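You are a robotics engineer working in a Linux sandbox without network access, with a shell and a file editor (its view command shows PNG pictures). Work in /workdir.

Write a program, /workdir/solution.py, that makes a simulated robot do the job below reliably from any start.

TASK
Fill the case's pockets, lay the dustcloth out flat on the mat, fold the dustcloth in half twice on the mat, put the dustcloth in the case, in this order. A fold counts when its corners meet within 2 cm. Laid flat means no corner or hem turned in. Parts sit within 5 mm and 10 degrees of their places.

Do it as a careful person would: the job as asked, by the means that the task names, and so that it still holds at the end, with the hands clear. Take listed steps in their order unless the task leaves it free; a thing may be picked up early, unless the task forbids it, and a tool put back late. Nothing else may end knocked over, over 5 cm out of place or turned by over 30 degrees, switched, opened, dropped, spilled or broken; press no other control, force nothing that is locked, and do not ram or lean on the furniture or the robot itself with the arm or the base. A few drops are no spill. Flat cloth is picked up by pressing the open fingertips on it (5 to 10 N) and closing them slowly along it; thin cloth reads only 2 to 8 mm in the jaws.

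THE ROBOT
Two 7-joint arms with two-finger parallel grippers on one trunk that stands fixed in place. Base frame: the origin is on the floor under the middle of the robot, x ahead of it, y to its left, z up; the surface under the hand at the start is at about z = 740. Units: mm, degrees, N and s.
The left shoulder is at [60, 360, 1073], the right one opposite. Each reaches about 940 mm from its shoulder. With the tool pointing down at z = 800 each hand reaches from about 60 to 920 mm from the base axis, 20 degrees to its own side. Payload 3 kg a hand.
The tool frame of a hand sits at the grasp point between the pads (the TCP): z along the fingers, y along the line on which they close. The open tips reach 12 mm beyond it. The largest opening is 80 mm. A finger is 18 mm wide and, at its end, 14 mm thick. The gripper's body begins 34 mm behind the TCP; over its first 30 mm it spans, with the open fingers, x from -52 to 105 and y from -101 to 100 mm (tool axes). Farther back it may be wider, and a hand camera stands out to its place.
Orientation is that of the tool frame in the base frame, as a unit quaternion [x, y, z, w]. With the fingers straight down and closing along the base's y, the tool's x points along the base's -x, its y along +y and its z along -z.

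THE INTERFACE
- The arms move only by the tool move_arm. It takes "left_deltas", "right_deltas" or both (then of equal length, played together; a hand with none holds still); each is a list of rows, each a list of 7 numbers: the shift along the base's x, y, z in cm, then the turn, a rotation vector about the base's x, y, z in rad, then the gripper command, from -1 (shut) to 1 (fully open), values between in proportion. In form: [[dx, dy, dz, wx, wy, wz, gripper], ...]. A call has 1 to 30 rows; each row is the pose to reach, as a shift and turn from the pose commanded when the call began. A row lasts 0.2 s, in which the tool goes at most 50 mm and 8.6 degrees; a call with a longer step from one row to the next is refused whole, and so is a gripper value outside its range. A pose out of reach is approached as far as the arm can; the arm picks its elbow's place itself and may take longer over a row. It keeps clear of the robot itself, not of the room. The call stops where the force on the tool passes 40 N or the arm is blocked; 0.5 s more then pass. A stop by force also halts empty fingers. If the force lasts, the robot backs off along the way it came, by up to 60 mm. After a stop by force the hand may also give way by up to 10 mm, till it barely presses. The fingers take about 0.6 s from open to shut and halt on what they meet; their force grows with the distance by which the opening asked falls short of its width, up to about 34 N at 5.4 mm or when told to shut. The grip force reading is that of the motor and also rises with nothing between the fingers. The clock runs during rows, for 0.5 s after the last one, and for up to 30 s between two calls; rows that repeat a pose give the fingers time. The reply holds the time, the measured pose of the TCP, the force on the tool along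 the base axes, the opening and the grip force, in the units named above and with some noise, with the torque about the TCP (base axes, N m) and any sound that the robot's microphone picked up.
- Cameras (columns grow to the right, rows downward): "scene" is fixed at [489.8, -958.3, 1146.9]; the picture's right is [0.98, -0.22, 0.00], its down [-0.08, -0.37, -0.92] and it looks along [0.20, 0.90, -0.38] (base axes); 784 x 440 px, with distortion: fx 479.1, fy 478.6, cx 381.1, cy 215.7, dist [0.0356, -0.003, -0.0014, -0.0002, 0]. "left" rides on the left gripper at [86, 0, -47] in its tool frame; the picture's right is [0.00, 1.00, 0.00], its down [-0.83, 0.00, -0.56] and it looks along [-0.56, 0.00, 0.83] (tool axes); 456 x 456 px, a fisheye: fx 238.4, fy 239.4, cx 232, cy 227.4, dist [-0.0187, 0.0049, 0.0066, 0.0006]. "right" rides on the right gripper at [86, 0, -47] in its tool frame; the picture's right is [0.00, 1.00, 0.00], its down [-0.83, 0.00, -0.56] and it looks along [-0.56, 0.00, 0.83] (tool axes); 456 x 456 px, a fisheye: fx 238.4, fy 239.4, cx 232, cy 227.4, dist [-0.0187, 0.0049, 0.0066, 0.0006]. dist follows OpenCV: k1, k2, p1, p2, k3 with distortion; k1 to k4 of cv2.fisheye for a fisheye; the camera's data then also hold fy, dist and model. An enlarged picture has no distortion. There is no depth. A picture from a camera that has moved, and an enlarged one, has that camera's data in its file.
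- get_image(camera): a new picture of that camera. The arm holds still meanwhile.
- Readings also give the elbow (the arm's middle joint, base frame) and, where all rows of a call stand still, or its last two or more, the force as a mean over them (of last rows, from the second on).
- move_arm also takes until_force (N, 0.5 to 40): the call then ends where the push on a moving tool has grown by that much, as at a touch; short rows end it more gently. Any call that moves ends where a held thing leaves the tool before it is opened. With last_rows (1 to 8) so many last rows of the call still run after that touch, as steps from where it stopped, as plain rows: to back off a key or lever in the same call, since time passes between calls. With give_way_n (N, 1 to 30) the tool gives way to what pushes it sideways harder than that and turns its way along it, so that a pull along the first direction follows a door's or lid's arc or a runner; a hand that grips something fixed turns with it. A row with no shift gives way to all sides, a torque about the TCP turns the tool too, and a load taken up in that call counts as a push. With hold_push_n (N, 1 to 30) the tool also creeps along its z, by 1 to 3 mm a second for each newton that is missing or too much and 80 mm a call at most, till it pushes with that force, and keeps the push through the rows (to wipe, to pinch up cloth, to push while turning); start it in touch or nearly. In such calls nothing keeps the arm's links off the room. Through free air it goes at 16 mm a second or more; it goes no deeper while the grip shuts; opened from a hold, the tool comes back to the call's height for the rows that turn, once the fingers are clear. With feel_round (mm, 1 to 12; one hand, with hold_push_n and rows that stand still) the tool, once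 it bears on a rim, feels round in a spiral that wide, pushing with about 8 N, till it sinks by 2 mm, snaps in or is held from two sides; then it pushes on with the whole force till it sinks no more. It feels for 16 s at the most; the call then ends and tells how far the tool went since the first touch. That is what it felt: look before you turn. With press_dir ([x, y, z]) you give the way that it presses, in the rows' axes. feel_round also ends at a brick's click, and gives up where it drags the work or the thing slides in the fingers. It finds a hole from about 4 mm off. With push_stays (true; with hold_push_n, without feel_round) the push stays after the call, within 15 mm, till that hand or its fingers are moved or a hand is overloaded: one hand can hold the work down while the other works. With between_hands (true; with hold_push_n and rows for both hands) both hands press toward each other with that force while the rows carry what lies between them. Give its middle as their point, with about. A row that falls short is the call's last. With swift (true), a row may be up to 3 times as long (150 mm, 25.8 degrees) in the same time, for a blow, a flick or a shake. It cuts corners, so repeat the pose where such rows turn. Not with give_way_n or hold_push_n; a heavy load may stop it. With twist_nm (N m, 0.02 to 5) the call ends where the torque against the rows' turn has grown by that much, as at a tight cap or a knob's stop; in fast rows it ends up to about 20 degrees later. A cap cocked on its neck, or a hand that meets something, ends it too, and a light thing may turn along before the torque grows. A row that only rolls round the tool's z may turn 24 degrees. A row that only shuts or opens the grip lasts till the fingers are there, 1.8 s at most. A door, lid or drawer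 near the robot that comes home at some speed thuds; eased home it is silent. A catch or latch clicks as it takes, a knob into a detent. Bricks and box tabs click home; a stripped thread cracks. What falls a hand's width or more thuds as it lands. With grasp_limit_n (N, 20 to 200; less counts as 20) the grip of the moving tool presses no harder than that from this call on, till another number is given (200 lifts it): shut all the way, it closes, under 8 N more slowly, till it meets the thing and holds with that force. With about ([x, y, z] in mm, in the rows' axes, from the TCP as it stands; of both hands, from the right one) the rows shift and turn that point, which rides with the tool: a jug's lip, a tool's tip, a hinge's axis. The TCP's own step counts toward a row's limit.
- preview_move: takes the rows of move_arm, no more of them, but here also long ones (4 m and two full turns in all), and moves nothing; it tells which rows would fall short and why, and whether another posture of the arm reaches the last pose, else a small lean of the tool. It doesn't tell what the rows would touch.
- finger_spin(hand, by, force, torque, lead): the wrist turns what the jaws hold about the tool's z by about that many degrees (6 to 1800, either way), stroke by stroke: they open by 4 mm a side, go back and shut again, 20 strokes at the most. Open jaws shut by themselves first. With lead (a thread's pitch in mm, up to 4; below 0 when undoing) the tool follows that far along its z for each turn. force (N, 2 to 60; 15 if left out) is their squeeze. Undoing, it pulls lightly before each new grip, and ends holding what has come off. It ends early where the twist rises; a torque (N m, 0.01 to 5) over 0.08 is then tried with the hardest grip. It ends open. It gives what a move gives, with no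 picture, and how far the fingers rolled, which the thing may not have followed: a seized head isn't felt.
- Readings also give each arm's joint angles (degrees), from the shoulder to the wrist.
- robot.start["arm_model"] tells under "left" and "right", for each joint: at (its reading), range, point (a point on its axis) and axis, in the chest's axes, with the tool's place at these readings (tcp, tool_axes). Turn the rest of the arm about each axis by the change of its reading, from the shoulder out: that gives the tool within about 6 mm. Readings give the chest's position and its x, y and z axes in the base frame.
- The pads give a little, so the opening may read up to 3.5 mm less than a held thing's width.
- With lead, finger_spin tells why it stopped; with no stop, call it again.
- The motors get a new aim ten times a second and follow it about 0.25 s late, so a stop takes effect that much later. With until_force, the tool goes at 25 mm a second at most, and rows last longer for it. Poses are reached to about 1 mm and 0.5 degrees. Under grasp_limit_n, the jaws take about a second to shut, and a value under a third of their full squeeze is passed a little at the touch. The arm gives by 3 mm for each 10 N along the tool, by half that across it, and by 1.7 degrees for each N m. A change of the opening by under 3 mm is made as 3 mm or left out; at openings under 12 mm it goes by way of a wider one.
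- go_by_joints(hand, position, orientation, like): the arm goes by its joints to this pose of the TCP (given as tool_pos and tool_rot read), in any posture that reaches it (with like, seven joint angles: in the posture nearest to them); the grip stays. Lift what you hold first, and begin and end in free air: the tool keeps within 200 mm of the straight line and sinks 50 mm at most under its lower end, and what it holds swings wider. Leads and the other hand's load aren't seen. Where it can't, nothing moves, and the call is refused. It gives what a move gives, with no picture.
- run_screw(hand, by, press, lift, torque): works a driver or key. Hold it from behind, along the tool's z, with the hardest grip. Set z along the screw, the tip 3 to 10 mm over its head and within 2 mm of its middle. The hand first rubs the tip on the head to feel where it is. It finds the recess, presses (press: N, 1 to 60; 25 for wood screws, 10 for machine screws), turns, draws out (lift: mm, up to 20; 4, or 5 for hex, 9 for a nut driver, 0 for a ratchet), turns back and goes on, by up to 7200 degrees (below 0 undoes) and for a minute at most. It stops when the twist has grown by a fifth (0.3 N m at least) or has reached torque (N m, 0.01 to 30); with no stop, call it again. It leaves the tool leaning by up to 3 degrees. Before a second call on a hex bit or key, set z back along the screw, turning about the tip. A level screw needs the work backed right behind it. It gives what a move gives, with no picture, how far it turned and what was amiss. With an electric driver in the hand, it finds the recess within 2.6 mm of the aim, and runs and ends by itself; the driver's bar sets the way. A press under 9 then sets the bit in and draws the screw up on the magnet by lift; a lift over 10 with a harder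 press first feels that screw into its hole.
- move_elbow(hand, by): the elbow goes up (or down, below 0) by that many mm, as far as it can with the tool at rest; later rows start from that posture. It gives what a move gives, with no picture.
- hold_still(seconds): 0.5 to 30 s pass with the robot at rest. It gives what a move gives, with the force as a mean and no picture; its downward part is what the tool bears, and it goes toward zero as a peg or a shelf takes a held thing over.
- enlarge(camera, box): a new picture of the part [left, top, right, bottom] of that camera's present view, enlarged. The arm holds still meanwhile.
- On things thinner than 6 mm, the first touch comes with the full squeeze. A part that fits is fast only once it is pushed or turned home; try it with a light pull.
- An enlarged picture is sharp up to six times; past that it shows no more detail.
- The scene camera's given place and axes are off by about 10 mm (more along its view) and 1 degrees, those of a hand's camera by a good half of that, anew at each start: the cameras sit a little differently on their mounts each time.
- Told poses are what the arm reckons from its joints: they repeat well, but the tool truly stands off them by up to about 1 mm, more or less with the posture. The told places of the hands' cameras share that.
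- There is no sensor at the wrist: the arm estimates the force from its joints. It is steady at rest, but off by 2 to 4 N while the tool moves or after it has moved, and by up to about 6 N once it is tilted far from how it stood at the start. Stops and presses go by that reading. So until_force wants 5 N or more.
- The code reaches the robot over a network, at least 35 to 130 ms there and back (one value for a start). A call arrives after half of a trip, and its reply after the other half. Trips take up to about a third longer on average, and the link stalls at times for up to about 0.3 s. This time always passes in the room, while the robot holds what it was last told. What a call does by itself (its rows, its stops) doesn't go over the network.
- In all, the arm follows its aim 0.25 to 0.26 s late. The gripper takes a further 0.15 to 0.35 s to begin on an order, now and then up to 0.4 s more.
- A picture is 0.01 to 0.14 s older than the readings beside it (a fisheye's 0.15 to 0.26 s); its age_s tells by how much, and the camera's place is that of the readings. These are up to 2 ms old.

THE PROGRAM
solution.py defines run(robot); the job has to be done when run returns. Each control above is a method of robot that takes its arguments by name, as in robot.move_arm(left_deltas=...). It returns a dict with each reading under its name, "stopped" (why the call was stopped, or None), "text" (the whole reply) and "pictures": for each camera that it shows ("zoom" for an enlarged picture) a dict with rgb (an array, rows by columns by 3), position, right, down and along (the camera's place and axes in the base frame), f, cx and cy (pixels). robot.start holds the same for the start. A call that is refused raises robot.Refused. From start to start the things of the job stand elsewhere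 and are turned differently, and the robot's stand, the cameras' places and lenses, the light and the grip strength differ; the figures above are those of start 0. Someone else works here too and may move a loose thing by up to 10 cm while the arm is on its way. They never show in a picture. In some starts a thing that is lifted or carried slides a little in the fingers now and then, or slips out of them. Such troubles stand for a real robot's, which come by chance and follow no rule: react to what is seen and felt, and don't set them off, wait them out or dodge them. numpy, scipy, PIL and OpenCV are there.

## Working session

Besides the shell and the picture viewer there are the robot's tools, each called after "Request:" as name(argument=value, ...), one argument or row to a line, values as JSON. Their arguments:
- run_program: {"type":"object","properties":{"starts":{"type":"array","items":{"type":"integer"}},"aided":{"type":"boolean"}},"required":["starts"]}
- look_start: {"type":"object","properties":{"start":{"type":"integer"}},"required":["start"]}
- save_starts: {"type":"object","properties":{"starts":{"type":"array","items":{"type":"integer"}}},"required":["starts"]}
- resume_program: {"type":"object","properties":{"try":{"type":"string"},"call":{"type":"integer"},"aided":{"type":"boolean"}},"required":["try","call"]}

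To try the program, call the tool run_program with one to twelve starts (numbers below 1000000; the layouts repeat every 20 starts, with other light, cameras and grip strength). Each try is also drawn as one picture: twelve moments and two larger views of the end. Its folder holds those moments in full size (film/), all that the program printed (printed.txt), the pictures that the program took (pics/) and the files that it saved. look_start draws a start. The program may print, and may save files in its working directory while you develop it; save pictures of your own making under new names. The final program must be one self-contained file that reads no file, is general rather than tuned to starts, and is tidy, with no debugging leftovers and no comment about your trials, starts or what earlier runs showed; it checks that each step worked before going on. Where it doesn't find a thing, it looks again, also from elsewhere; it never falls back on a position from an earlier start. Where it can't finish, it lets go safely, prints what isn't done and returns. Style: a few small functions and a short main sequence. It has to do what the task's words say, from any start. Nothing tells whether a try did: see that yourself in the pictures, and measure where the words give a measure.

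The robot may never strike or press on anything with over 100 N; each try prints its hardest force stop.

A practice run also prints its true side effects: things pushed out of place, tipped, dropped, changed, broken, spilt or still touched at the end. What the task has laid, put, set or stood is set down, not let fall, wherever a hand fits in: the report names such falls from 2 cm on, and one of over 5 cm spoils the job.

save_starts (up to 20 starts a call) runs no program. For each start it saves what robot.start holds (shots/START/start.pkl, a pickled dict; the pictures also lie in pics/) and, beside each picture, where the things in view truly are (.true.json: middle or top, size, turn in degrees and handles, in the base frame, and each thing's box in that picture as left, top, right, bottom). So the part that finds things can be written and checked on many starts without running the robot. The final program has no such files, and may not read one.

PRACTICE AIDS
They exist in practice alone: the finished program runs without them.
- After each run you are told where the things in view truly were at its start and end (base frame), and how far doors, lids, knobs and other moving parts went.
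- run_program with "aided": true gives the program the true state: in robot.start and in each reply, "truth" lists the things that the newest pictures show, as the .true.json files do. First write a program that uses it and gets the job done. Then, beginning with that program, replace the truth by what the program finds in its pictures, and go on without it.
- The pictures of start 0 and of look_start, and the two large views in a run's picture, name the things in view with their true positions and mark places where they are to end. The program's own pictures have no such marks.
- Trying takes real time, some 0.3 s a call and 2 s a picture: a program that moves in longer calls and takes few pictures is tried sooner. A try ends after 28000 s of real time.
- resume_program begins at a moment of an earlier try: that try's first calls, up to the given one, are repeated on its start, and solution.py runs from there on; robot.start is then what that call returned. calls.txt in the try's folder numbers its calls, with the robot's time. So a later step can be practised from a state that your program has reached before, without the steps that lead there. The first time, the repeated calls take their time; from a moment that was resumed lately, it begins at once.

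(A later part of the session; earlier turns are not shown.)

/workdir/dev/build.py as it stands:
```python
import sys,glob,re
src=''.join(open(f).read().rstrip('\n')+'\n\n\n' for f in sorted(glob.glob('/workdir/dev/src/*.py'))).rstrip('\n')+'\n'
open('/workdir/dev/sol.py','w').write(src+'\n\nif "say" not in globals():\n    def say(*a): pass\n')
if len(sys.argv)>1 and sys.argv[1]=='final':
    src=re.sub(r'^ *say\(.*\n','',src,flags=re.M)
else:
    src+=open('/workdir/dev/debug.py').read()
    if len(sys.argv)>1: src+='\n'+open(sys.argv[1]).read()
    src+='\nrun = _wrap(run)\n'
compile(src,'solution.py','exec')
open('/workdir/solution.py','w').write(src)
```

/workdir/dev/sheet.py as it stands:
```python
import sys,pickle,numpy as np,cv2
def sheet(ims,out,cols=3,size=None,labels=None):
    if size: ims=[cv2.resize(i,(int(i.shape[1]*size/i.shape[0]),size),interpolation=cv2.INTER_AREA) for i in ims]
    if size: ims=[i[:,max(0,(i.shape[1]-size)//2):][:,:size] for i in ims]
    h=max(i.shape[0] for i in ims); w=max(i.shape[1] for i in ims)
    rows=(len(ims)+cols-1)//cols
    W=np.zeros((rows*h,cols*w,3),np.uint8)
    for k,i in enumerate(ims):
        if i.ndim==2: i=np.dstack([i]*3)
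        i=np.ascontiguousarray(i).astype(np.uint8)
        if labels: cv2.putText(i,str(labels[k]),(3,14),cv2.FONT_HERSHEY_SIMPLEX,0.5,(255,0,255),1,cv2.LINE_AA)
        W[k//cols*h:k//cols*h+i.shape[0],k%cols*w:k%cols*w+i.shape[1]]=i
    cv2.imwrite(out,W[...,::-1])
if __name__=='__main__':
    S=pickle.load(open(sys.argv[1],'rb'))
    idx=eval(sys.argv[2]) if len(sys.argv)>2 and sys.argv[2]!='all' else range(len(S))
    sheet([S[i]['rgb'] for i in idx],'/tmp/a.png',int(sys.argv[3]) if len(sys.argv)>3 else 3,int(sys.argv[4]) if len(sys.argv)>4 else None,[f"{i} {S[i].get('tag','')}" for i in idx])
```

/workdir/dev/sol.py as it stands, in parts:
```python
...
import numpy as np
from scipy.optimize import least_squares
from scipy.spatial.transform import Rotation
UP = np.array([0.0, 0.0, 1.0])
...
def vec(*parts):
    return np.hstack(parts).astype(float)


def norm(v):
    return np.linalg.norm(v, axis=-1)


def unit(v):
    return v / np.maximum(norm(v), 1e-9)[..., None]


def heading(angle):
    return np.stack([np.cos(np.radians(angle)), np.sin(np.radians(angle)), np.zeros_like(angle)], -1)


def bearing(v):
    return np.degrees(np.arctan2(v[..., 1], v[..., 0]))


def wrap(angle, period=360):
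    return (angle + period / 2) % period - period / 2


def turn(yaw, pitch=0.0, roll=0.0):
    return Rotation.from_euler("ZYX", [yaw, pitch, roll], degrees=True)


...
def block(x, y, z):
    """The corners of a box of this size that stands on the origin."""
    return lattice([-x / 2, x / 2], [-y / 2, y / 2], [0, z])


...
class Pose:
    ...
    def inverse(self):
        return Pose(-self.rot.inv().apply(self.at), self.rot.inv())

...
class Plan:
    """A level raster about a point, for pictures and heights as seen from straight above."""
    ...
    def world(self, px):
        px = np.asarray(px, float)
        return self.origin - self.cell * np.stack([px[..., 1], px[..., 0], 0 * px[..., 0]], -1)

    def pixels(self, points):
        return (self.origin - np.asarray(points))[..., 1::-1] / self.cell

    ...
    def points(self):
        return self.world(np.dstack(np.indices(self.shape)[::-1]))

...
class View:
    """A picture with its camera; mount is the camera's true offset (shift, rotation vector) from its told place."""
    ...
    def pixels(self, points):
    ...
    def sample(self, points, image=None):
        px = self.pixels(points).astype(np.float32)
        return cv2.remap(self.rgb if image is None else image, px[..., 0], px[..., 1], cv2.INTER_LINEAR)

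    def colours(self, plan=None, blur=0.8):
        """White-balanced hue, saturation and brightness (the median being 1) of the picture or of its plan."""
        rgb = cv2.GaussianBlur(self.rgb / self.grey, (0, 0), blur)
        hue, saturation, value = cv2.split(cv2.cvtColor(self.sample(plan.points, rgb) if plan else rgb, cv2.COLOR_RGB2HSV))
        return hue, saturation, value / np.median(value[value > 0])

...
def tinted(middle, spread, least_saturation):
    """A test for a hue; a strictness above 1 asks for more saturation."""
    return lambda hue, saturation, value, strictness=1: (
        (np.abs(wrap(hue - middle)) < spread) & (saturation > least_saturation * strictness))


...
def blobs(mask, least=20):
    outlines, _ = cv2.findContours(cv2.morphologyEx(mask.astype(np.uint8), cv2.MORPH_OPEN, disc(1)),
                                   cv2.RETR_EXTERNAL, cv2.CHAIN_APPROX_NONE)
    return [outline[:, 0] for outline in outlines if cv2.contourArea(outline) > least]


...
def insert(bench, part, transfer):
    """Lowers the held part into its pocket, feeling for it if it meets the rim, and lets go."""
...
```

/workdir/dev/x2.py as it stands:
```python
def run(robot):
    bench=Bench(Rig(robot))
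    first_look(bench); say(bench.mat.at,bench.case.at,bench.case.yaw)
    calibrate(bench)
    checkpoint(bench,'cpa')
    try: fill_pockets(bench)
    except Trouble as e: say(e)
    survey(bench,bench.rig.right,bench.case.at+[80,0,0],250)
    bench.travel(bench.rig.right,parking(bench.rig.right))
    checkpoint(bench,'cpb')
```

View /tmp/a.png

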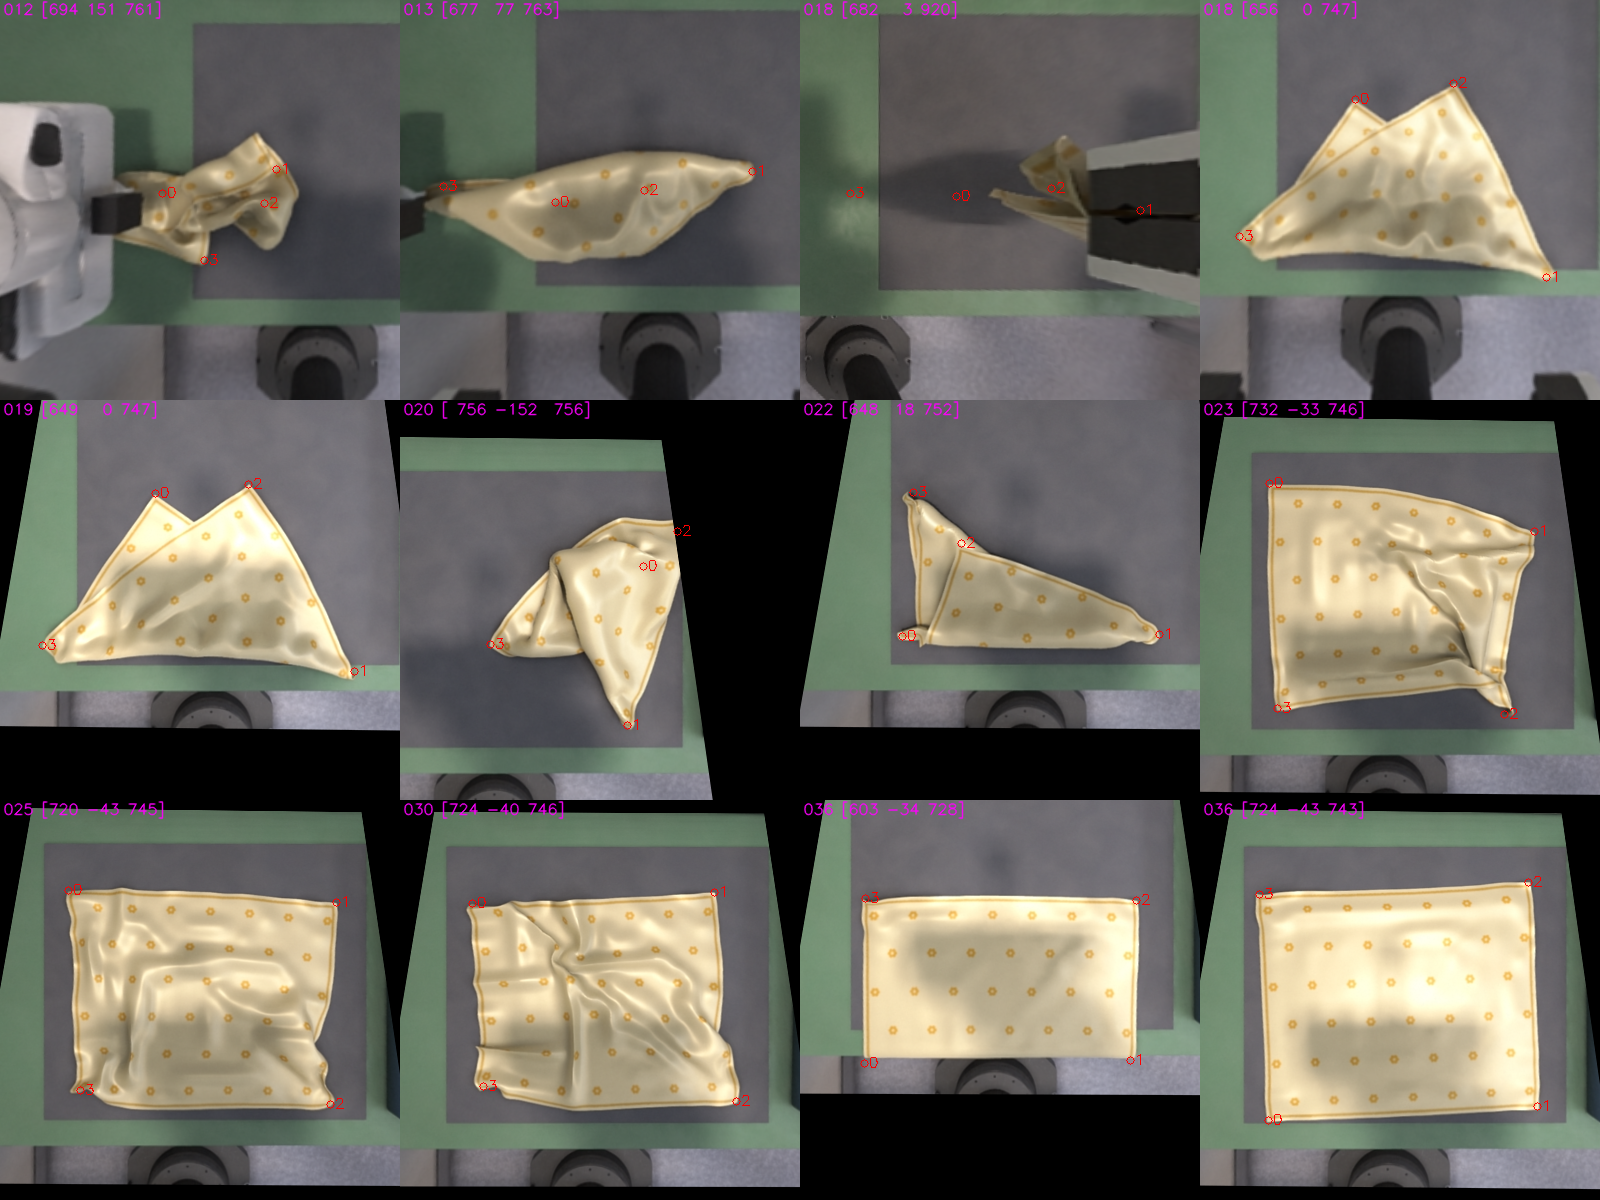

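```bash
cd /workdir; for r in 035 036 087 088 089 091; do echo "=== $r"; awk '/^def run\(robot\)/{buf=""} {buf=buf"\n"$0} END{print buf}' <(grep -v '^run = _wrap' runs/${r}_start4/solution.py | awk '/^def run\(robot\):$/{c++} {print}') | cut -c1-260 | grep -v '^$'; grep -v restored runs/${r}_start4/log.txt | cut -c1-170 | head -14; done
```

```text
=== 035
def run(robot):
    bench=restore(robot); rig=bench.rig; L,R=rig.hands
    both_up(rig); c=tcloth()[0]
    hem(L,c[3]+[2,4,0],180,-90,lean=0,inset=10,side=9); hem(R,c[2],180,90,lean=0,inset=10,side=9)
    L.look(); R.look()
    Y={L:-40+160,R:-40-160}; A={h:(90*h.side,0,0) for h in rig.hands}
    rig.move({h:[h.toward(vec(700,Y[h],900),A[h]),h.toward(vec(600,Y[h],1080),A[h])] for h in rig.hands},speed=20)
    s=spread(rig); Y={h:-40+h.side*(s/2-2) for h in rig.hands}
    rig.rest(1.0); side((200,70,460,330)); say(tc())
    rig.move({h:[h.toward(vec(600+d,Y[h],1080)) for d in (40,-40,40,-40,0)] for h in rig.hands},speed=45)
    rig.rest(1.0); side((200,70,460,330)); say(tc())
    checkpoint(bench,'cpx')
    rig.move({h:[h.waypoint(vec(535,Y[h],1040),A[h]),h.waypoint(vec(550,Y[h],1010),A[h]),h.waypoint(vec(775,Y[h],785),A[h]),h.waypoint(vec(805,Y[h],759),(90*h.side,0,0))] for h in rig.hands},speed=20)
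    side((290,110,550,370)); say(tc()); L.look(); R.look()
    checkpoint(bench,'cpx')
    unpinch(rig,rig.hands,56,slide={h:vec(26,0,0) for h in rig.hands},push=5); top(rig)
    checkpoint(bench,'cpx')
   [stop] 399 stopped in row 7 (left hand): the held thing left the tool; the commanded pose is now the measured o [0.9, -0.1, 2.4] [0.9, -2.2, 0.3]
[399 t644.9] MISHAP
[400 t646.5] pinch left [783. 140.] [90.  0.  0.] open 44 rows 11 push 9 twist 0 f 0 2.4 z 1.2 dt 4.1 WIDTH 28.1 0.0
[405 t661.0] pinch left [779. 140.] [90.  0.  0.] open 52 rows 13 push 10 twist 0 f 6.4 10.1 z 0.8 dt 11.1 WIDTH 8.9 8.2
[410 t677.1] pinch right [ 796. -189.] [270.   0.   0.] open 44 rows 11 push 9 twist 0 f 5.6 8.4 z 1.1 dt 11.7 WIDTH 2.0 2.0
[416 t685.9] spread 335.2 [ 0.4 -3.5  1. ] [ 2.1 -0.9  1.4]
[418 t687.4] ([[580, 142, 830], [588, -203, 818], [606, -220, 1053], [612, 131, 1051]], 0.08)
[421 t692.2] ([[589, 143, 829], [595, -205, 818], [609, -219, 1056], [611, 130, 1051]], 0.09)
[422 t693.4] CHECKPOINT cpx 422
[424 t699.5] ([[564, 145, 743], [554, -208, 742], [795, -214, 742], [816, 131, 743]], 0.88)
[428 t701.8] CHECKPOINT cpx 428
   [text] 429 ['left hand m can: row 9 (row 9: the arm is stretched; short by 0.0 mm and 0.0 degrees)']
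[429 t704.7] unpinched [823.5 126.  755.5   1.5  -0.8   4.2  41.6] [ 824.6 -205.   756.1   -0.6   -2.     5.5   42.2]
[433 t711.2] ([[570, 148, 743], [555, -205, 742], [795, -214, 743], [841, 129, 743]], 0.9)
=== 036
def run(robot):
    bench=restore(robot); rig=bench.rig; L,R=rig.hands
    both_up(rig); c=tcloth()[0]
    hem(L,c[0],0,-90,lean=0,inset=10,side=9); hem(R,c[1],0,90,lean=6,inset=10,side=9)
    Y={L:-35+160,R:-35-160}; A={h:(90*h.side,0,0) for h in rig.hands}
    rig.move({h:[h.toward(vec(680,Y[h],900),A[h]),h.toward(vec(770,Y[h],1060),A[h])] for h in rig.hands},speed=20)
    s=spread(rig); Y={h:-35+h.side*(s/2-2) for h in rig.hands}
    rig.rest(1.0); side((290,70,550,330)); say(tc())
    rig.move({h:[h.waypoint(vec(770,Y[h],1015),A[h]),h.waypoint(vec(535,Y[h],790),A[h]),h.waypoint(vec(485,Y[h],755),A[h])] for h in rig.hands},speed=20)
    side((200,110,460,370)); say(tc())
    checkpoint(bench,'cpx')
    rig.move({h:[h.toward(opening=50)]*3+[h.toward(h.pose.at+[-20,0,30],opening=50)] for h in rig.hands},speed=10)
    side((200,110,460,370)); top(rig); both_up(rig); c=tcloth()[0]
    far={L:c[3],R:c[2]}
    for h in rig.hands: say(touch(h,far[h]+[-25,-40*h.side,0],(0,22,0),0))
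    goal={h:vec(885,-35+180*h.side,0) for h in rig.hands}
    rig.move({h:[h.toward(h.pose.at+(goal[h]-far[h])*[1,1,0])] for h in rig.hands},speed=8,hold_push_n=4,press_dir=[0,0,-1])
    top(rig)
    checkpoint(bench,'cpx')
[440 t731.0] pinch left [601. 138.] [90.  0.  0.] open 44 rows 11 push 9 twist 0 f 6.5 8.7 z 0.8 dt 10.6 WIDTH 2.0 2.0
   [stop] 444 stopped in row 10 (right hand): the held thing left the tool; the commanded pose is now the measured [0.5, 0.1, -0.1] [-0.5, -0.7, 0.6]
[446 t753.6] pinch right [ 586.  -199.5] [270.   6.   0.] open 44 rows 11 push 9 twist 0 f 6.5 8.7 z 0.9 dt 17.6 WIDTH 2.0 2.0
[449 t761.5] spread 344.6 [ 0.  -2.8  0.2] [ 2.4  1.1 -0.9]
[451 t763.0] ([[764, 146, 1034], [766, -211, 1032], [771, -208, 797], [774, 141, 800]], 0.06)
[453 t768.6] ([[479, 145, 728], [481, -210, 727], [736, -210, 748], [735, 141, 749]], 0.89)
[454 t769.7] CHECKPOINT cpx 454
[460 t778.2] ([[520, 142, 655], [524, -204, 653], [733, -211, 748], [735, 141, 749]], 0.75)
[463 t788.2] 0.7
[465 t794.6] 0.9
[470 t805.7] ([[568, 128, 745], [585, -222, 746], [877, -210, 748], [861, 140, 749]], 1.0)
[471 t806.9] CHECKPOINT cpx 471
real 132 cpu 2
=== 087
def run(robot):
    bench=restore(robot); rig=bench.rig; L,R=rig.hands; v=variant(); say('variant',v,tc())
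    c,o,near,far=ends(); nl,nr=sorted(c[o[:2]],key=lambda p:-p[1])
    ps={L:nl+[45,-60,0],R:nr+[45,60,0]}
    ws={h:tip_wp(h,p,(0,10,0),0) for h,p in ps.items()}
    ws={h:tip_wp(h,p,(90*h.side,0,0),0) for h,p in ps.items()}
    rig.move({h:[up(w,120),up(w,8)] for h,w in ws.items()}); rig.move({h:[up(w,0)] for h,w in ws.items()},speed=2)
    rig.move({h:[h.toward()]*2+[h.toward(h.pose.at+[526-q[0],0,0])] for h,q in ((L,nl),(R,nr))},speed=8,hold_push_n=4,press_dir=[0,0,-1])
    rig.move({h:[h.toward(h.pose.at+50*UP,opening=44)] for h in rig.hands},speed=20); rig.rest(0.5); say(tc())
    c,o,near,far=ends(); u=unit(vec((far-near)[:2],0)); f=bearing(u)
    off=vec(0,2,0)
    wl=edge_wp(L,near+12*u+off,(f,12,0),44,740.5); wr=edge_wp(R,far-10*u+off,(f,9,0),44); say(R.overreach(wr[:3],wr[3:6]))
    rig.move({R:[up(wr,60)+vec(0,-100,0,0,0,0,0)],L:[up(wl,60)+vec(0,100,0,0,0,0,0)]})
    rig.move({L:[up(wl,40),up(wl,7)],R:[up(wr,40),up(wr,7)]}); rig.move({L:[up(wl,-.5)],R:[up(wr,-.5)]},speed=1.5); R.look(); L.look()
    close_both(rig,[L,R],44); say(tc())
    span=norm(tips(R)-tips(L)); say(tips(L),tips(R))
    def P(y,z,tipL,tip,ll=12,lr=9,x=510): return {L:at_tip(L,vec(x,y,z),tipped((0,ll,0),tipL,90)),R:at_tip(R,vec(x+span,y,z),tipped((0,lr,0),tip,90))}
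    rig.move(chain(rig,P(-30,935,0,0)),speed=14)
    rig.move({R:[R.toward(R.pose.at+[25,0,0])]},speed=2,until_force=5); rig.rest(0.5)
    span=norm(tips(R)-tips(L))-2; say('span',span,tc(),gaps()); side((200,100,500,350)); checkpoint(bench,'cpx',span=span)
    ws=P(115,930,10,25,lr=14),P(100,905,14,25,lr=14),P(-40,778,16,20),P(-100,752,16,18)
    say(pv(chain(rig,*ws)))
    rig.move(chain(rig,ws[0]),speed=14,spin=3); rig.rest(1); say(tc(),gaps())
    rig.move(chain(rig,*ws[1:]),speed=10,spin=3); say(tc(),gaps()); side((200,100,500,350))
    rig.move({h:[h.toward(opening=20)]*2+[h.toward(h.pose.at+[0,-22,15],opening=20),h.toward(h.pose.at+[0,-25,80],opening=20)] for h in rig.hands},speed=10)
    rig.move({L:[L.waypoint(vec(500,300,950),(0,15,0))]})
    top(rig); say('FOLD1',gaps()); checkpoint(bench,'cpx')
[471 t806.9] variant 0 ([[568, 128, 745], [585, -222, 746], [877, -210, 748], [861, 140, 749]], 1.0)
[476 t818.5] ([[545, 129, 743], [536, -222, 743], [823, -229, 748], [839, 119, 750]], 0.99)
[476 t818.5] 21.3
   [text] 479 ['right hand (row 5: the arm would meet the other arm; short by 4.0 mm and 0.0 degrees)']
   [text] 483 ['right handm can: row 4 (row 4: the arm is stretched; short by 0.0 mm and 0.0 degrees)']
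[484 t829.6] closed dt 3.3 WIDTH [43.9 44.2] [0. 0.]
[484 t829.6] ([[546, 129, 743], [531, -216, 743], [823, -229, 748], [839, 119, 750]], 0.99)
[484 t829.6] [561.7 -44.7 753.8] [828.7 -53.  755.2]
[487 t837.2] span 290.3 ([[546, 129, 743], [531, -216, 743], [823, -229, 748], [839, 119, 750]], 0.99) [293, 292, 345, 348, 453, 455]
[489 t838.3] CHECKPOINT cpx 489
[489 t838.3] every every row is in reach
[491 t842.9] ([[546, 129, 743], [531, -216, 743], [823, -229, 748], [839, 119, 750]], 0.99) [293, 292, 345, 348, 453, 455]
[492 t849.5] ([[546, 129, 743], [531, -216, 743], [823, -229, 748], [839, 119, 750]], 0.99) [293, 292, 345, 348, 453, 455]
[499 t861.5] ([[546, 129, 743], [531, -216, 743], [823, -229, 748], [839, 118, 749]], 0.99)
=== 088
def run(robot):
    bench=restore(robot); rig=bench.rig; L,R=rig.hands; v=variant(); say('variant',v,tc())
    for k in range(3):
        c,o,near,far=ends(); nl,nr=sorted(c[o[:2]],key=lambda p:-p[1])
        if max(abs(nl[0]-523),abs(nr[0]-523))<6: break
        ps={L:nl+[70,-55,0],R:nr+[70,55,0]}
        ws={h:tip_wp(h,p,(90*h.side,0,0),30) for h,p in ps.items()}
        rig.move({h:[up(w,max(30,h.pose.at[2]-760)),up(w,8)] for h,w in ws.items()}); rig.move({h:[up(w,-.5)] for h,w in ws.items()},speed=2)
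        rig.move({h:[h.toward()]*4+[h.toward(h.pose.at+[523-q[0],0,0])]*2 for h,q in ((L,nl),(R,nr))},speed=6,hold_push_n=6,press_dir=[0,0,-1])
        rig.move({h:[h.toward(h.pose.at+50*UP,opening=44)] for h in rig.hands},speed=20); rig.rest(0.5); say(tc())
    c,o,near,far=ends(); u=unit(vec((far-near)[:2],0)); f=bearing(u)
    off=vec(0,2,0)
    wl=edge_wp(L,near+12*u+off,(f,12,0),44,740.5); wr=edge_wp(R,far-10*u+off,(f,11,0),44); say(R.overreach(wr[:3],wr[3:6]))
    rig.move({R:[up(wr,60)+vec(0,-100,0,0,0,0,0)],L:[up(wl,60)+vec(0,100,0,0,0,0,0)]})
    rig.move({L:[up(wl,40),up(wl,7)],R:[up(wr,40),up(wr,7)]}); rig.move({L:[up(wl,-.5)],R:[up(wr,-.5)]},speed=1.5); R.look(); L.look()
    close_both(rig,[L,R],44); say(tc())
    span=norm(tips(R)-tips(L)); say(tips(L),tips(R))
    def P(y,z,tipL,tip,ll=12,lr=9,x=510): return {L:at_tip(L,vec(x,y,z),tipped((0,ll,0),tipL,90)),R:at_tip(R,vec(x+span,y,z),tipped((0,lr,0),tip,90))}
    rig.move(chain(rig,P(-30,935,0,0)),speed=14)
    rig.move({R:[R.toward(R.pose.at+[25,0,0])]},speed=2,until_force=5); rig.rest(0.5)
    span=norm(tips(R)-tips(L))-2; say('span',span,tc(),gaps()); side((200,100,500,350)); checkpoint(bench,'cpx',span=span)
    ws=P(115,930,10,25,lr=14),P(100,905,14,25,lr=14),P(-40,778,16,20),P(-100,752,16,18)
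    say(pv(chain(rig,*ws)))
    rig.move(chain(rig,ws[0]),speed=14,spin=3); rig.rest(1); say(tc(),gaps())
    rig.move(chain(rig,*ws[1:]),speed=10,spin=3); say(tc(),gaps()); side((200,100,500,350))
    rig.move({h:[h.toward(opening=20)]*2+[h.toward(h.pose.at+[0,-22,15],opening=20),h.toward(h.pose.at+[0,-25,80],opening=20)] for h in rig.hands},speed=10)
    rig.move({L:[L.waypoint(vec(500,300,950),(0,15,0))]})
    top(rig); say('FOLD1',gaps()); checkpoint(bench,'cpx')
[471 t806.9] variant 0 ([[568, 128, 745], [585, -222, 746], [877, -210, 748], [861, 140, 749]], 1.0)
[476 t821.3] ([[537, 131, 742], [527, -219, 743], [815, -225, 748], [830, 123, 750]], 0.99)
[481 t828.7] ([[537, 131, 742], [527, -219, 743], [815, -225, 748], [830, 123, 750]], 0.99)
[486 t836.3] ([[532, 131, 742], [527, -219, 743], [815, -225, 748], [825, 124, 749]], 0.99)
[486 t836.3] 7.2
[494 t856.5] closed dt 12.1 WIDTH [2. 2.] [2. 2.]
[494 t856.5] ([[528, 111, 743], [526, -202, 743], [818, -207, 749], [822, 112, 750]], 0.93)
[494 t856.5] [549.9 -42.2 751.7] [818.5 -48.9 753. ]
[497 t863.4] span 274.8 ([[499, -30, 772], [502, -37, 773], [784, -34, 775], [783, -18, 772]], 0.06) [284, 282, 8, 16, 285, 282]
[499 t864.5] CHECKPOINT cpx 499
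[499 t864.5] every every row is in reach
[501 t868.9] ([[495, 120, 766], [498, 112, 767], [782, 118, 770], [782, 133, 770]], 0.07) [287, 284, 9, 15, 287, 285]
[502 t875.4] ([[503, 59, 714], [510, 57, 710], [784, 53, 743], [778, 54, 766]], 0.47) [280, 276, 8, 24, 283, 274]
[509 t887.6] ([[510, 58, 709], [518, 57, 707], [784, 53, 743], [778, 54, 766]], 0.47)
=== 089
def run(robot):
    bench=restore(robot); rig=bench.rig; L,R=rig.hands; v=variant(); say('variant',v,tc())
    span=bench.extra['span']
    def P(y,z,tipL,tip,ll=12,lr=9,x=527): return {L:at_tip(L,vec(x,y,z),tipped((0,ll,0),tipL,90)),R:at_tip(R,vec(x+span,y,z),tipped((0,lr,0),tip,90))}
    ws=P(115,930,10,25,lr=14),P(100,905,14,25,lr=14),P(-40,778,16,20),P(-90,752,16,18)
    say(pv(chain(rig,*ws)))
    rig.move(chain(rig,ws[0]),speed=14,spin=3); rig.rest(1); say(tc(),gaps())
    rig.move(chain(rig,*ws[1:]),speed=10,spin=3); say(tc(),gaps())
    rig.move({h:[h.toward(opening=20)]*2+[h.toward(h.pose.at+[0,-22,15],opening=20),h.toward(h.pose.at+[0,-25,80],opening=20)] for h in rig.hands},speed=10)
    rig.move({L:[L.waypoint(vec(500,300,950),(0,15,0))]})
    top(rig); say('FOLD1',gaps()); checkpoint(bench,'cpx')
    c,o,near,far=ends(); ys={L:near[1]-14,R:-104+14}; T=60; YAW=25
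    H=lambda x,z,op=60,t=T,out=0: {h:hook_wp(h,vec(x,ys[h]+out*h.side,z),t,op,float(-YAW*h.side)) for h in rig.hands}
    ws=H(470,880,t=30,out=120),H(480,760,out=30),H(490,710),H(519,710),H(519,728)
    say(pv(chain(rig,*ws)))
    rig.move(chain(rig,*ws[:3]),speed=30); say(L.reading('joint angles'),L.reading('elbow'),R.reading('joint angles'),R.reading('elbow'))
    rig.move(chain(rig,*ws[3:]),speed=10); L.look(); R.look()
    rig.move(chain(rig,H(522,728),H(522,743)),speed=5)
    rig.move(chain(rig,*[H(522,743,o) for o in (50,40,30,20,10,0,0,0)])); say('width',L.reading('width'),R.reading('width'),tc(),gaps()); L.look(); R.look()
    checkpoint(bench,'cpx',far=far)
[499 t864.5] variant 0 ([[499, -30, 772], [502, -37, 773], [784, -34, 775], [783, -17, 772]], 0.06)
[499 t864.5] every every row is in reach
[501 t869.0] ([[512, 119, 766], [515, 112, 767], [799, 118, 770], [798, 134, 770]], 0.07) [286, 284, 8, 16, 287, 284]
[502 t875.3] ([[509, 71, 737], [513, 68, 729], [802, 69, 743], [800, 70, 753]], 0.49) [291, 289, 9, 10, 293, 288]
[508 t887.4] ([[509, 71, 736], [513, 67, 729], [802, 69, 743], [800, 70, 754]], 0.52)
[508 t887.4] FOLD1 [292, 289, 9, 11, 293, 288]
[509 t888.5] CHECKPOINT cpx 509
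[509 t888.5] left  row 2: joint 2, 5 at its end (1 is at the shoulder); short by 24.0 mm | right row 2: joint 5 at its end (1 is at the shoulder); short by 32.0 mm
   [text] 510 ['right hand(row 18: the arm would meet the other arm; short by 4.0 mm and 1.0 degrees)']
real 32 cpu 2
=== 091
def run(robot):
    bench=restore(robot); rig=bench.rig; L,R=rig.hands
    c,o,near,far=ends(); ys={L:near[1]-14,R:-98+15}; T=50; YAW=5
    J=lambda: say(L.reading('joint angles'),L.reading('elbow'),R.reading('joint angles'),R.reading('elbow'))
    rig.move({h:[h.waypoint(vec(500,ys[h]+150*h.side,900),(90*h.side,0,0))] for h in rig.hands})
    H=lambda x,z,op=60,t=T,out=0: {h:hook_wp(h,vec(x,ys[h]+out*h.side,z),t,op,float(-YAW*h.side)) for h in rig.hands}
    rig.move(chain(rig,H(490,790,out=100),H(480,712,out=30)),speed=30); J()
    rig.move(chain(rig,H(500,708),H(523,708),H(523,722)),speed=10); L.look(); R.look()
    rig.move(chain(rig,H(524,743)),speed=5); L.look(); R.look()
    rig.move(chain(rig,*[H(524,743,o) for o in (50,40,30,20,10,0,0,0)])); say('width',L.reading('width'),R.reading('width'),tc(),gaps()); L.look(); R.look(); J()
    checkpoint(bench,'cpx',far=far,ys=(ys[L],ys[R]))
    x0=tips(L)[0]; xe=2*far[0]-291-x0-6; say(x0,xe)
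    def F(s,z,t): return {h:at_tip(h,vec(x0+s*(xe-x0),ys[h],z),tipped(tipped((90*h.side,0,0),t,0),YAW*np.sin(np.radians(T)),-90*h.side)) for h in rig.hands}
    ws=F(0.03,775,48),F(0.2,825,35),F(0.45,850,15),F(0.7,825,0),F(0.9,782,-8),F(1,762,-8)
    say(pv(chain(rig,*ws)))
    rig.move(chain(rig,*ws[:3]),speed=12,spin=4); say(tc()); side((200,100,500,350)); J()
    rig.move(chain(rig,*ws[3:]),speed=10,spin=4); say(tc(),gaps()); side((200,100,500,350)); R.look()
    rig.move({h:[h.toward(opening=20)]*3+[h.toward(h.pose.at+[4,0,35],opening=20),h.toward(h.pose.at+[-10,30*h.side,90],opening=20)] for h in rig.hands},speed=8)
    rig.move({L:[L.waypoint(vec(500,300,950),(90,0,0))]})
    top(rig); say('FOLD2',gaps()); side((200,100,500,350)); checkpoint(bench,'cpx')
[511 t895.0] [  10.    35.7   24.7  135.4 -140.    48.2   65.8] [ 295.9  284.  1286. ] [  10.    33.7   21.7  137.9 -144.2   47.1   69.3] [ 289.9 -287.9 1293. ]
[520 t903.5] width 2.3 2.3 ([[510, 67, 761], [513, 66, 758], [802, 68, 743], [798, 69, 754]], 0.51) [288, 289, 4, 12, 293, 285]
[523 t904.6] [  11.1   37.    25.1  129.8 -136.3   46.4   61.8] [ 298.9  277.9 1279.9] [  10.9   34.7   22.3  132.6 -140.6   44.9   65.4] [ 293.  -282.9 1289. ]
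[524 t906.0] CHECKPOINT cpx 524
[524 t906.0] 526.2 778.8
[524 t906.0] left  row 6: the arm is stretched; short by 7.0 mm
[525 t910.1] ([[632, 68, 867], [633, 67, 864], [801, 68, 743], [797, 68, 754]], 0.31)
[526 t910.1] [ -8.7  37.2  37.1 112.4 -50.3  29.9 -27.5] [ 308.1  347.2 1285.1] [ -9.5  34.6  34.8 115.4 -48.5  27.2 -29.3] [ 300.1 -353.  1293.9]
   [text] 527 ['left hand can: row 19 (row 19: the arm is stretched; short by 6.0 mm and 0.0 degrees)']
[527 t914.5] ([[777, 68, 786], [776, 67, 783], [801, 68, 743], [795, 68, 759]], 0.25) [32, 47, 3, 17, 49, 31]
   [stop] 532 stopped in row 7 (left hand): the arm was blocked; the commanded pose  [-0.8, -0.8, 0.5] [1.0, -2.3, 0.6]
real 65 cpu 1
```

```bash
cd /workdir; cat > dev/src/50_sight.py <<'EOF'
# ---------------------------------------------------------------- seeing the cloth

SHORT_SIDE, LONG_SIDE = 293.0, 350.0
cloth_yellow = tinted(46, 30, 0.11)


@dataclass(eq=False)
class Tip:
    """A point where the cloth's outline juts out, and the direction in which it points."""
    at: np.ndarray
    way: float


class Cloth:
    """The cloth as one picture shows it, taken as lying at the plan's level."""

    def __init__(self, view, plan, outline_px):
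        self.view, self.plan = view, plan
        self.mask = cv2.fillPoly(np.zeros(plan.shape, np.uint8), [outline_px], 1)
        ring = plan.world(np.vstack([outline_px, outline_px[:1]]))
        run = vec(0, np.cumsum(norm(np.diff(ring, axis=0))))
        self.outline = np.transpose([np.interp(np.arange(0, run[-1], 2.0), run, axis) for axis in ring.T])
        self.area = self.mask.sum() * plan.cell ** 2
        self.middle = plan.world(np.argwhere(self.mask).mean(0)[::-1])

    def covers(self, points):
        px = np.clip(np.round(self.plan.pixels(points)).astype(int), 0, np.array(self.plan.shape[::-1]) - 1)
        return self.mask[px[..., 1], px[..., 0]] > 0

    def farthest(self, way):
        return self.outline[np.argmax(self.outline @ heading(way))]

    @cached_property
    def tips(self):
        ahead, behind = (unit(np.roll(self.outline, step, 0) - self.outline) for step in (-18, 18))
        inward = unit(ahead + behind)
        sharpness = np.where(self.covers(self.outline + 6 * inward), (ahead * behind).sum(1), -1)
        sharpest = (sharpness == maximum_filter1d(sharpness, 21, mode="wrap")) & (sharpness > -0.62)
        return [Tip(at, bearing(-way)) for at, way in zip(self.outline[sharpest], inward[sharpest])]

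    def hem_between(self, one, other):
        """The share of the way between two tips along which the hem's stripe can be followed, and that course."""
        along, steps = unit(other.at - one.at), np.arange(15, norm(other.at - one.at) - 15, 2.0)
        offsets = np.arange(-45.0, 46)
        band = one.at + steps[:, None, None] * along + offsets[:, None] * np.cross(UP, along)
        rgb = cv2.GaussianBlur(self.view.sample(band) / self.view.grey, (0, 0), 0.7)
        pale = rgb[..., 2] / np.maximum(rgb[..., 0], 1e-3)
        stripe = np.clip((np.minimum(np.roll(pale, 4, 1), np.roll(pale, -4, 1)) - pale - 0.03) / 0.05, 0, 1)
        totals = [np.where(np.abs(offsets) < 18, stripe[0], -np.inf)]
        for row in stripe[1:] * self.covers(band[1:]):
            totals.append(row + maximum_filter1d(totals[-1], 3))
        course = [np.argmax(np.where(np.abs(offsets) < 18, totals[-1], -np.inf))]
        for total in totals[-2::-1]:
            course.append(np.argmax(np.where(np.abs(offsets - offsets[course[-1]]) < 2, total, -np.inf)))
        return totals[-1][course[0]] / len(steps), band[np.arange(len(steps)), course[::-1]]

    def fit(self, size):
        """The pose of the rectangle of this size (along x, along y) that fits the outline best, and the widest gap."""
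        def gaps(x, points):
            return (np.abs(Pose(self.middle + vec(x[:2], 0), turn(x[2])).inverse()(points)[:, :2]) - vec(size) / 2).max(1)

        best = min((least_squares(gaps, [0, 0, yaw], args=(self.outline[::3],), loss="soft_l1") for yaw in (0, -40, 40, 80)),
                   key=lambda fit: fit.cost).x
        pose = Pose(self.middle + vec(best[:2], 0), turn(wrap(best[2], 180)))
        corner_gaps = norm(pose(block(*size, 0))[:, None] - self.outline).min(1)
        return pose, max(np.abs(gaps(best, self.outline)).max(), corner_gaps.max() - 2)


def find_cloth(view, plan, hidden):
    hue, saturation, value = view.colours(plan)
    glare = view.sample(plan.points)[..., :2].min(-1) > 245
    found = blobs((cloth_yellow(hue, saturation, value) & (value > 0.25) | glare) & ~hidden, least=5000 / plan.cell ** 2)
    return Cloth(view, plan, max(found, key=cv2.contourArea)) if found else None
EOF
sed -i 's/^from scipy.optimize import least_squares/from scipy.ndimage import maximum_filter1d\nfrom scipy.optimize import least_squares/' dev/src/10_core.py
python3 dev/build.py dev/x2.py
cat > /tmp/v3.py <<'EOF'
import sys,pickle,glob,itertools,time; sys.path.insert(0,'/workdir/dev')
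from sol import *
from sheet import sheet
ims=[];lab=[]
BL=float(sys.argv[1]) if len(sys.argv)>1 else 0
for r,i in (('012',1),('013',7),('018',4),('019',2),('020',4),('022',4),('023',4),('025',12),('028',6),('030',0),('036',3),('036',4)):
    p=dict(pickle.load(open(glob.glob(f'/workdir/runs/{r}_*')[0]+'/shots.pkl','rb'))[i])
    if BL: p['rgb']=np.clip(cv2.GaussianBlur(p['rgb'],(0,0),BL)+np.random.randn(*p['rgb'].shape)*3,0,255).astype(np.uint8)
    c=[x for x in p['truth'] if x['name']=='dustcloth'][0]
    g=pickle.load(open('/workdir/runs/092_start4/cpx_537.pkl','rb'))['hands'][p['cam']][1]
    v=View(p,p['mount'],g); plan=Plan(vec(c['centre'][:2],743),260,260,1.3); im=v.sample(plan.points)
    t0=time.time(); cl=find_cloth(v,plan,plan.points[...,0]>945)
    P=lambda q: tuple(int(a) for a in plan.pixels(q))
    cv2.polylines(im,[np.int32(plan.pixels(cl.outline))],True,(0,255,255),1)
    for t in cl.tips: cv2.arrowedLine(im,P(t.at),P(t.at+20*heading(t.way)),(255,0,0),1)
    out=[]
    for a,b in itertools.combinations(cl.tips,2):
        d=norm(a.at-b.at)
        if 240<d<375:
            s,course=cl.hem_between(a,b); out.append((round(s,2),round(d)))
            if s>0.6: cv2.polylines(im,[np.int32(plan.pixels(course))],False,(0,0,255) if s>0.8 else (255,0,255),1)
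    pose,gap=cl.fit((293,350))
    print(r,sorted(out)[::-1][:7],'gap',round(gap,1),pose.at.round(),round(pose.yaw,1),round(cl.area/293/350,2),round(time.time()-t0,2))
    ims.append(im); lab.append(f"{r}")
sheet(ims,'/tmp/a.png',4,None,lab)
EOF
python3 /tmp/v3.py 1.3; python3 /tmp/v3.py
```

```text
012 [(np.float32(0.35), 246)] gap 294.9 [760. 389. 743.] 57.1 0.26 0.15
013 [] gap 261.8 [772.  95. 743.] 67.6 0.4 0.23
018 [(np.float32(0.56), 345), (np.float32(0.47), 283), (np.float32(0.22), 347)] gap 163.4 [626.  22. 743.] 25.8 0.58 0.22
019 [(np.float32(1.0), 342), (np.float32(0.94), 246), (np.float32(0.93), 284), (np.float32(0.5), 351)] gap 152.6 [622.  24. 743.] 25.0 0.58 0.12
020 [(np.float32(0.72), 288), (np.float32(0.5), 277)] gap 233.6 [824. -86. 743.] -19.8 0.37 0.23
022 [(np.float32(0.17), 341)] gap 276.3 [762. -17. 743.] 89.8 0.34 0.15
023 [(np.float32(1.0), 353), (np.float32(0.89), 293), (np.float32(0.86), 307)] gap 59.2 [739. -34. 743.] 0.8 0.85 0.13
025 [(np.float32(1.0), 354), (np.float32(0.92), 257), (np.float32(0.89), 341), (np.float32(0.71), 262)] gap 28.0 [722. -46. 743.] 0.4 0.93 0.11
028 [(np.float32(0.55), 255), (np.float32(0.17), 296), (np.float32(0.15), 331)] gap 238.0 [717. -86. 743.] -1.6 0.43 0.13
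030 [(np.float32(0.92), 343), (np.float32(0.87), 323), (np.float32(0.78), 274)] gap 45.1 [713. -46. 743.] 2.5 0.87 0.11
036 [(np.float32(1.0), 358), (np.float32(0.14), 350)] gap 83.4 [672. -32. 743.] 0.9 0.74 0.11
036 [(np.float32(1.0), 357), (np.float32(1.0), 353), (np.float32(0.91), 294), (np.float32(0.87), 295)] gap 7.7 [721. -40. 743.] 2.6 1.05 0.14
012 [(np.float32(0.44), 248)] gap 294.9 [761. 389. 743.] 56.8 0.26 0.16
013 [] gap 241.0 [770. 110. 743.] -11.2 0.4 0.18
018 [(np.float32(0.99), 347), (np.float32(0.88), 282), (np.float32(0.42), 347)] gap 164.7 [624.  22. 743.] 25.4 0.58 0.22
019 [(np.float32(1.0), 342), (np.float32(0.97), 246), (np.float32(0.95), 285), (np.float32(0.51), 351)] gap 153.3 [621.  24. 743.] 25.0 0.57 0.14
020 [(np.float32(0.74), 288), (np.float32(0.53), 277)] gap 235.3 [825. -85. 743.] -19.0 0.36 0.15
022 [(np.float32(0.21), 341)] gap 277.6 [763. -17. 743.] 89.6 0.34 0.12
023 [(np.float32(1.0), 350), (np.float32(0.97), 295), (np.float32(0.85), 305)] gap 59.6 [739. -34. 743.] 0.8 0.85 0.13
025 [(np.float32(1.0), 351), (np.float32(0.97), 257), (np.float32(0.9), 341), (np.float32(0.78), 264)] gap 29.7 [722. -47. 743.] 0.6 0.92 0.15
028 [(np.float32(0.72), 255), (np.float32(0.23), 293), (np.float32(0.19), 337)] gap 238.1 [717. -86. 743.] -2.1 0.43 0.18
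030 [(np.float32(0.93), 344), (np.float32(0.87), 321), (np.float32(0.82), 274)] gap 45.5 [713. -46. 743.] 2.6 0.86 0.13
036 [(np.float32(1.0), 357), (np.float32(0.14), 348)] gap 84.4 [673. -32. 743.] 0.8 0.74 0.11
036 [(np.float32(1.0), 353), (np.float32(1.0), 351), (np.float32(0.98), 296), (np.float32(0.91), 297)] gap 7.3 [721. -41. 743.] 2.6 1.05 0.12
```

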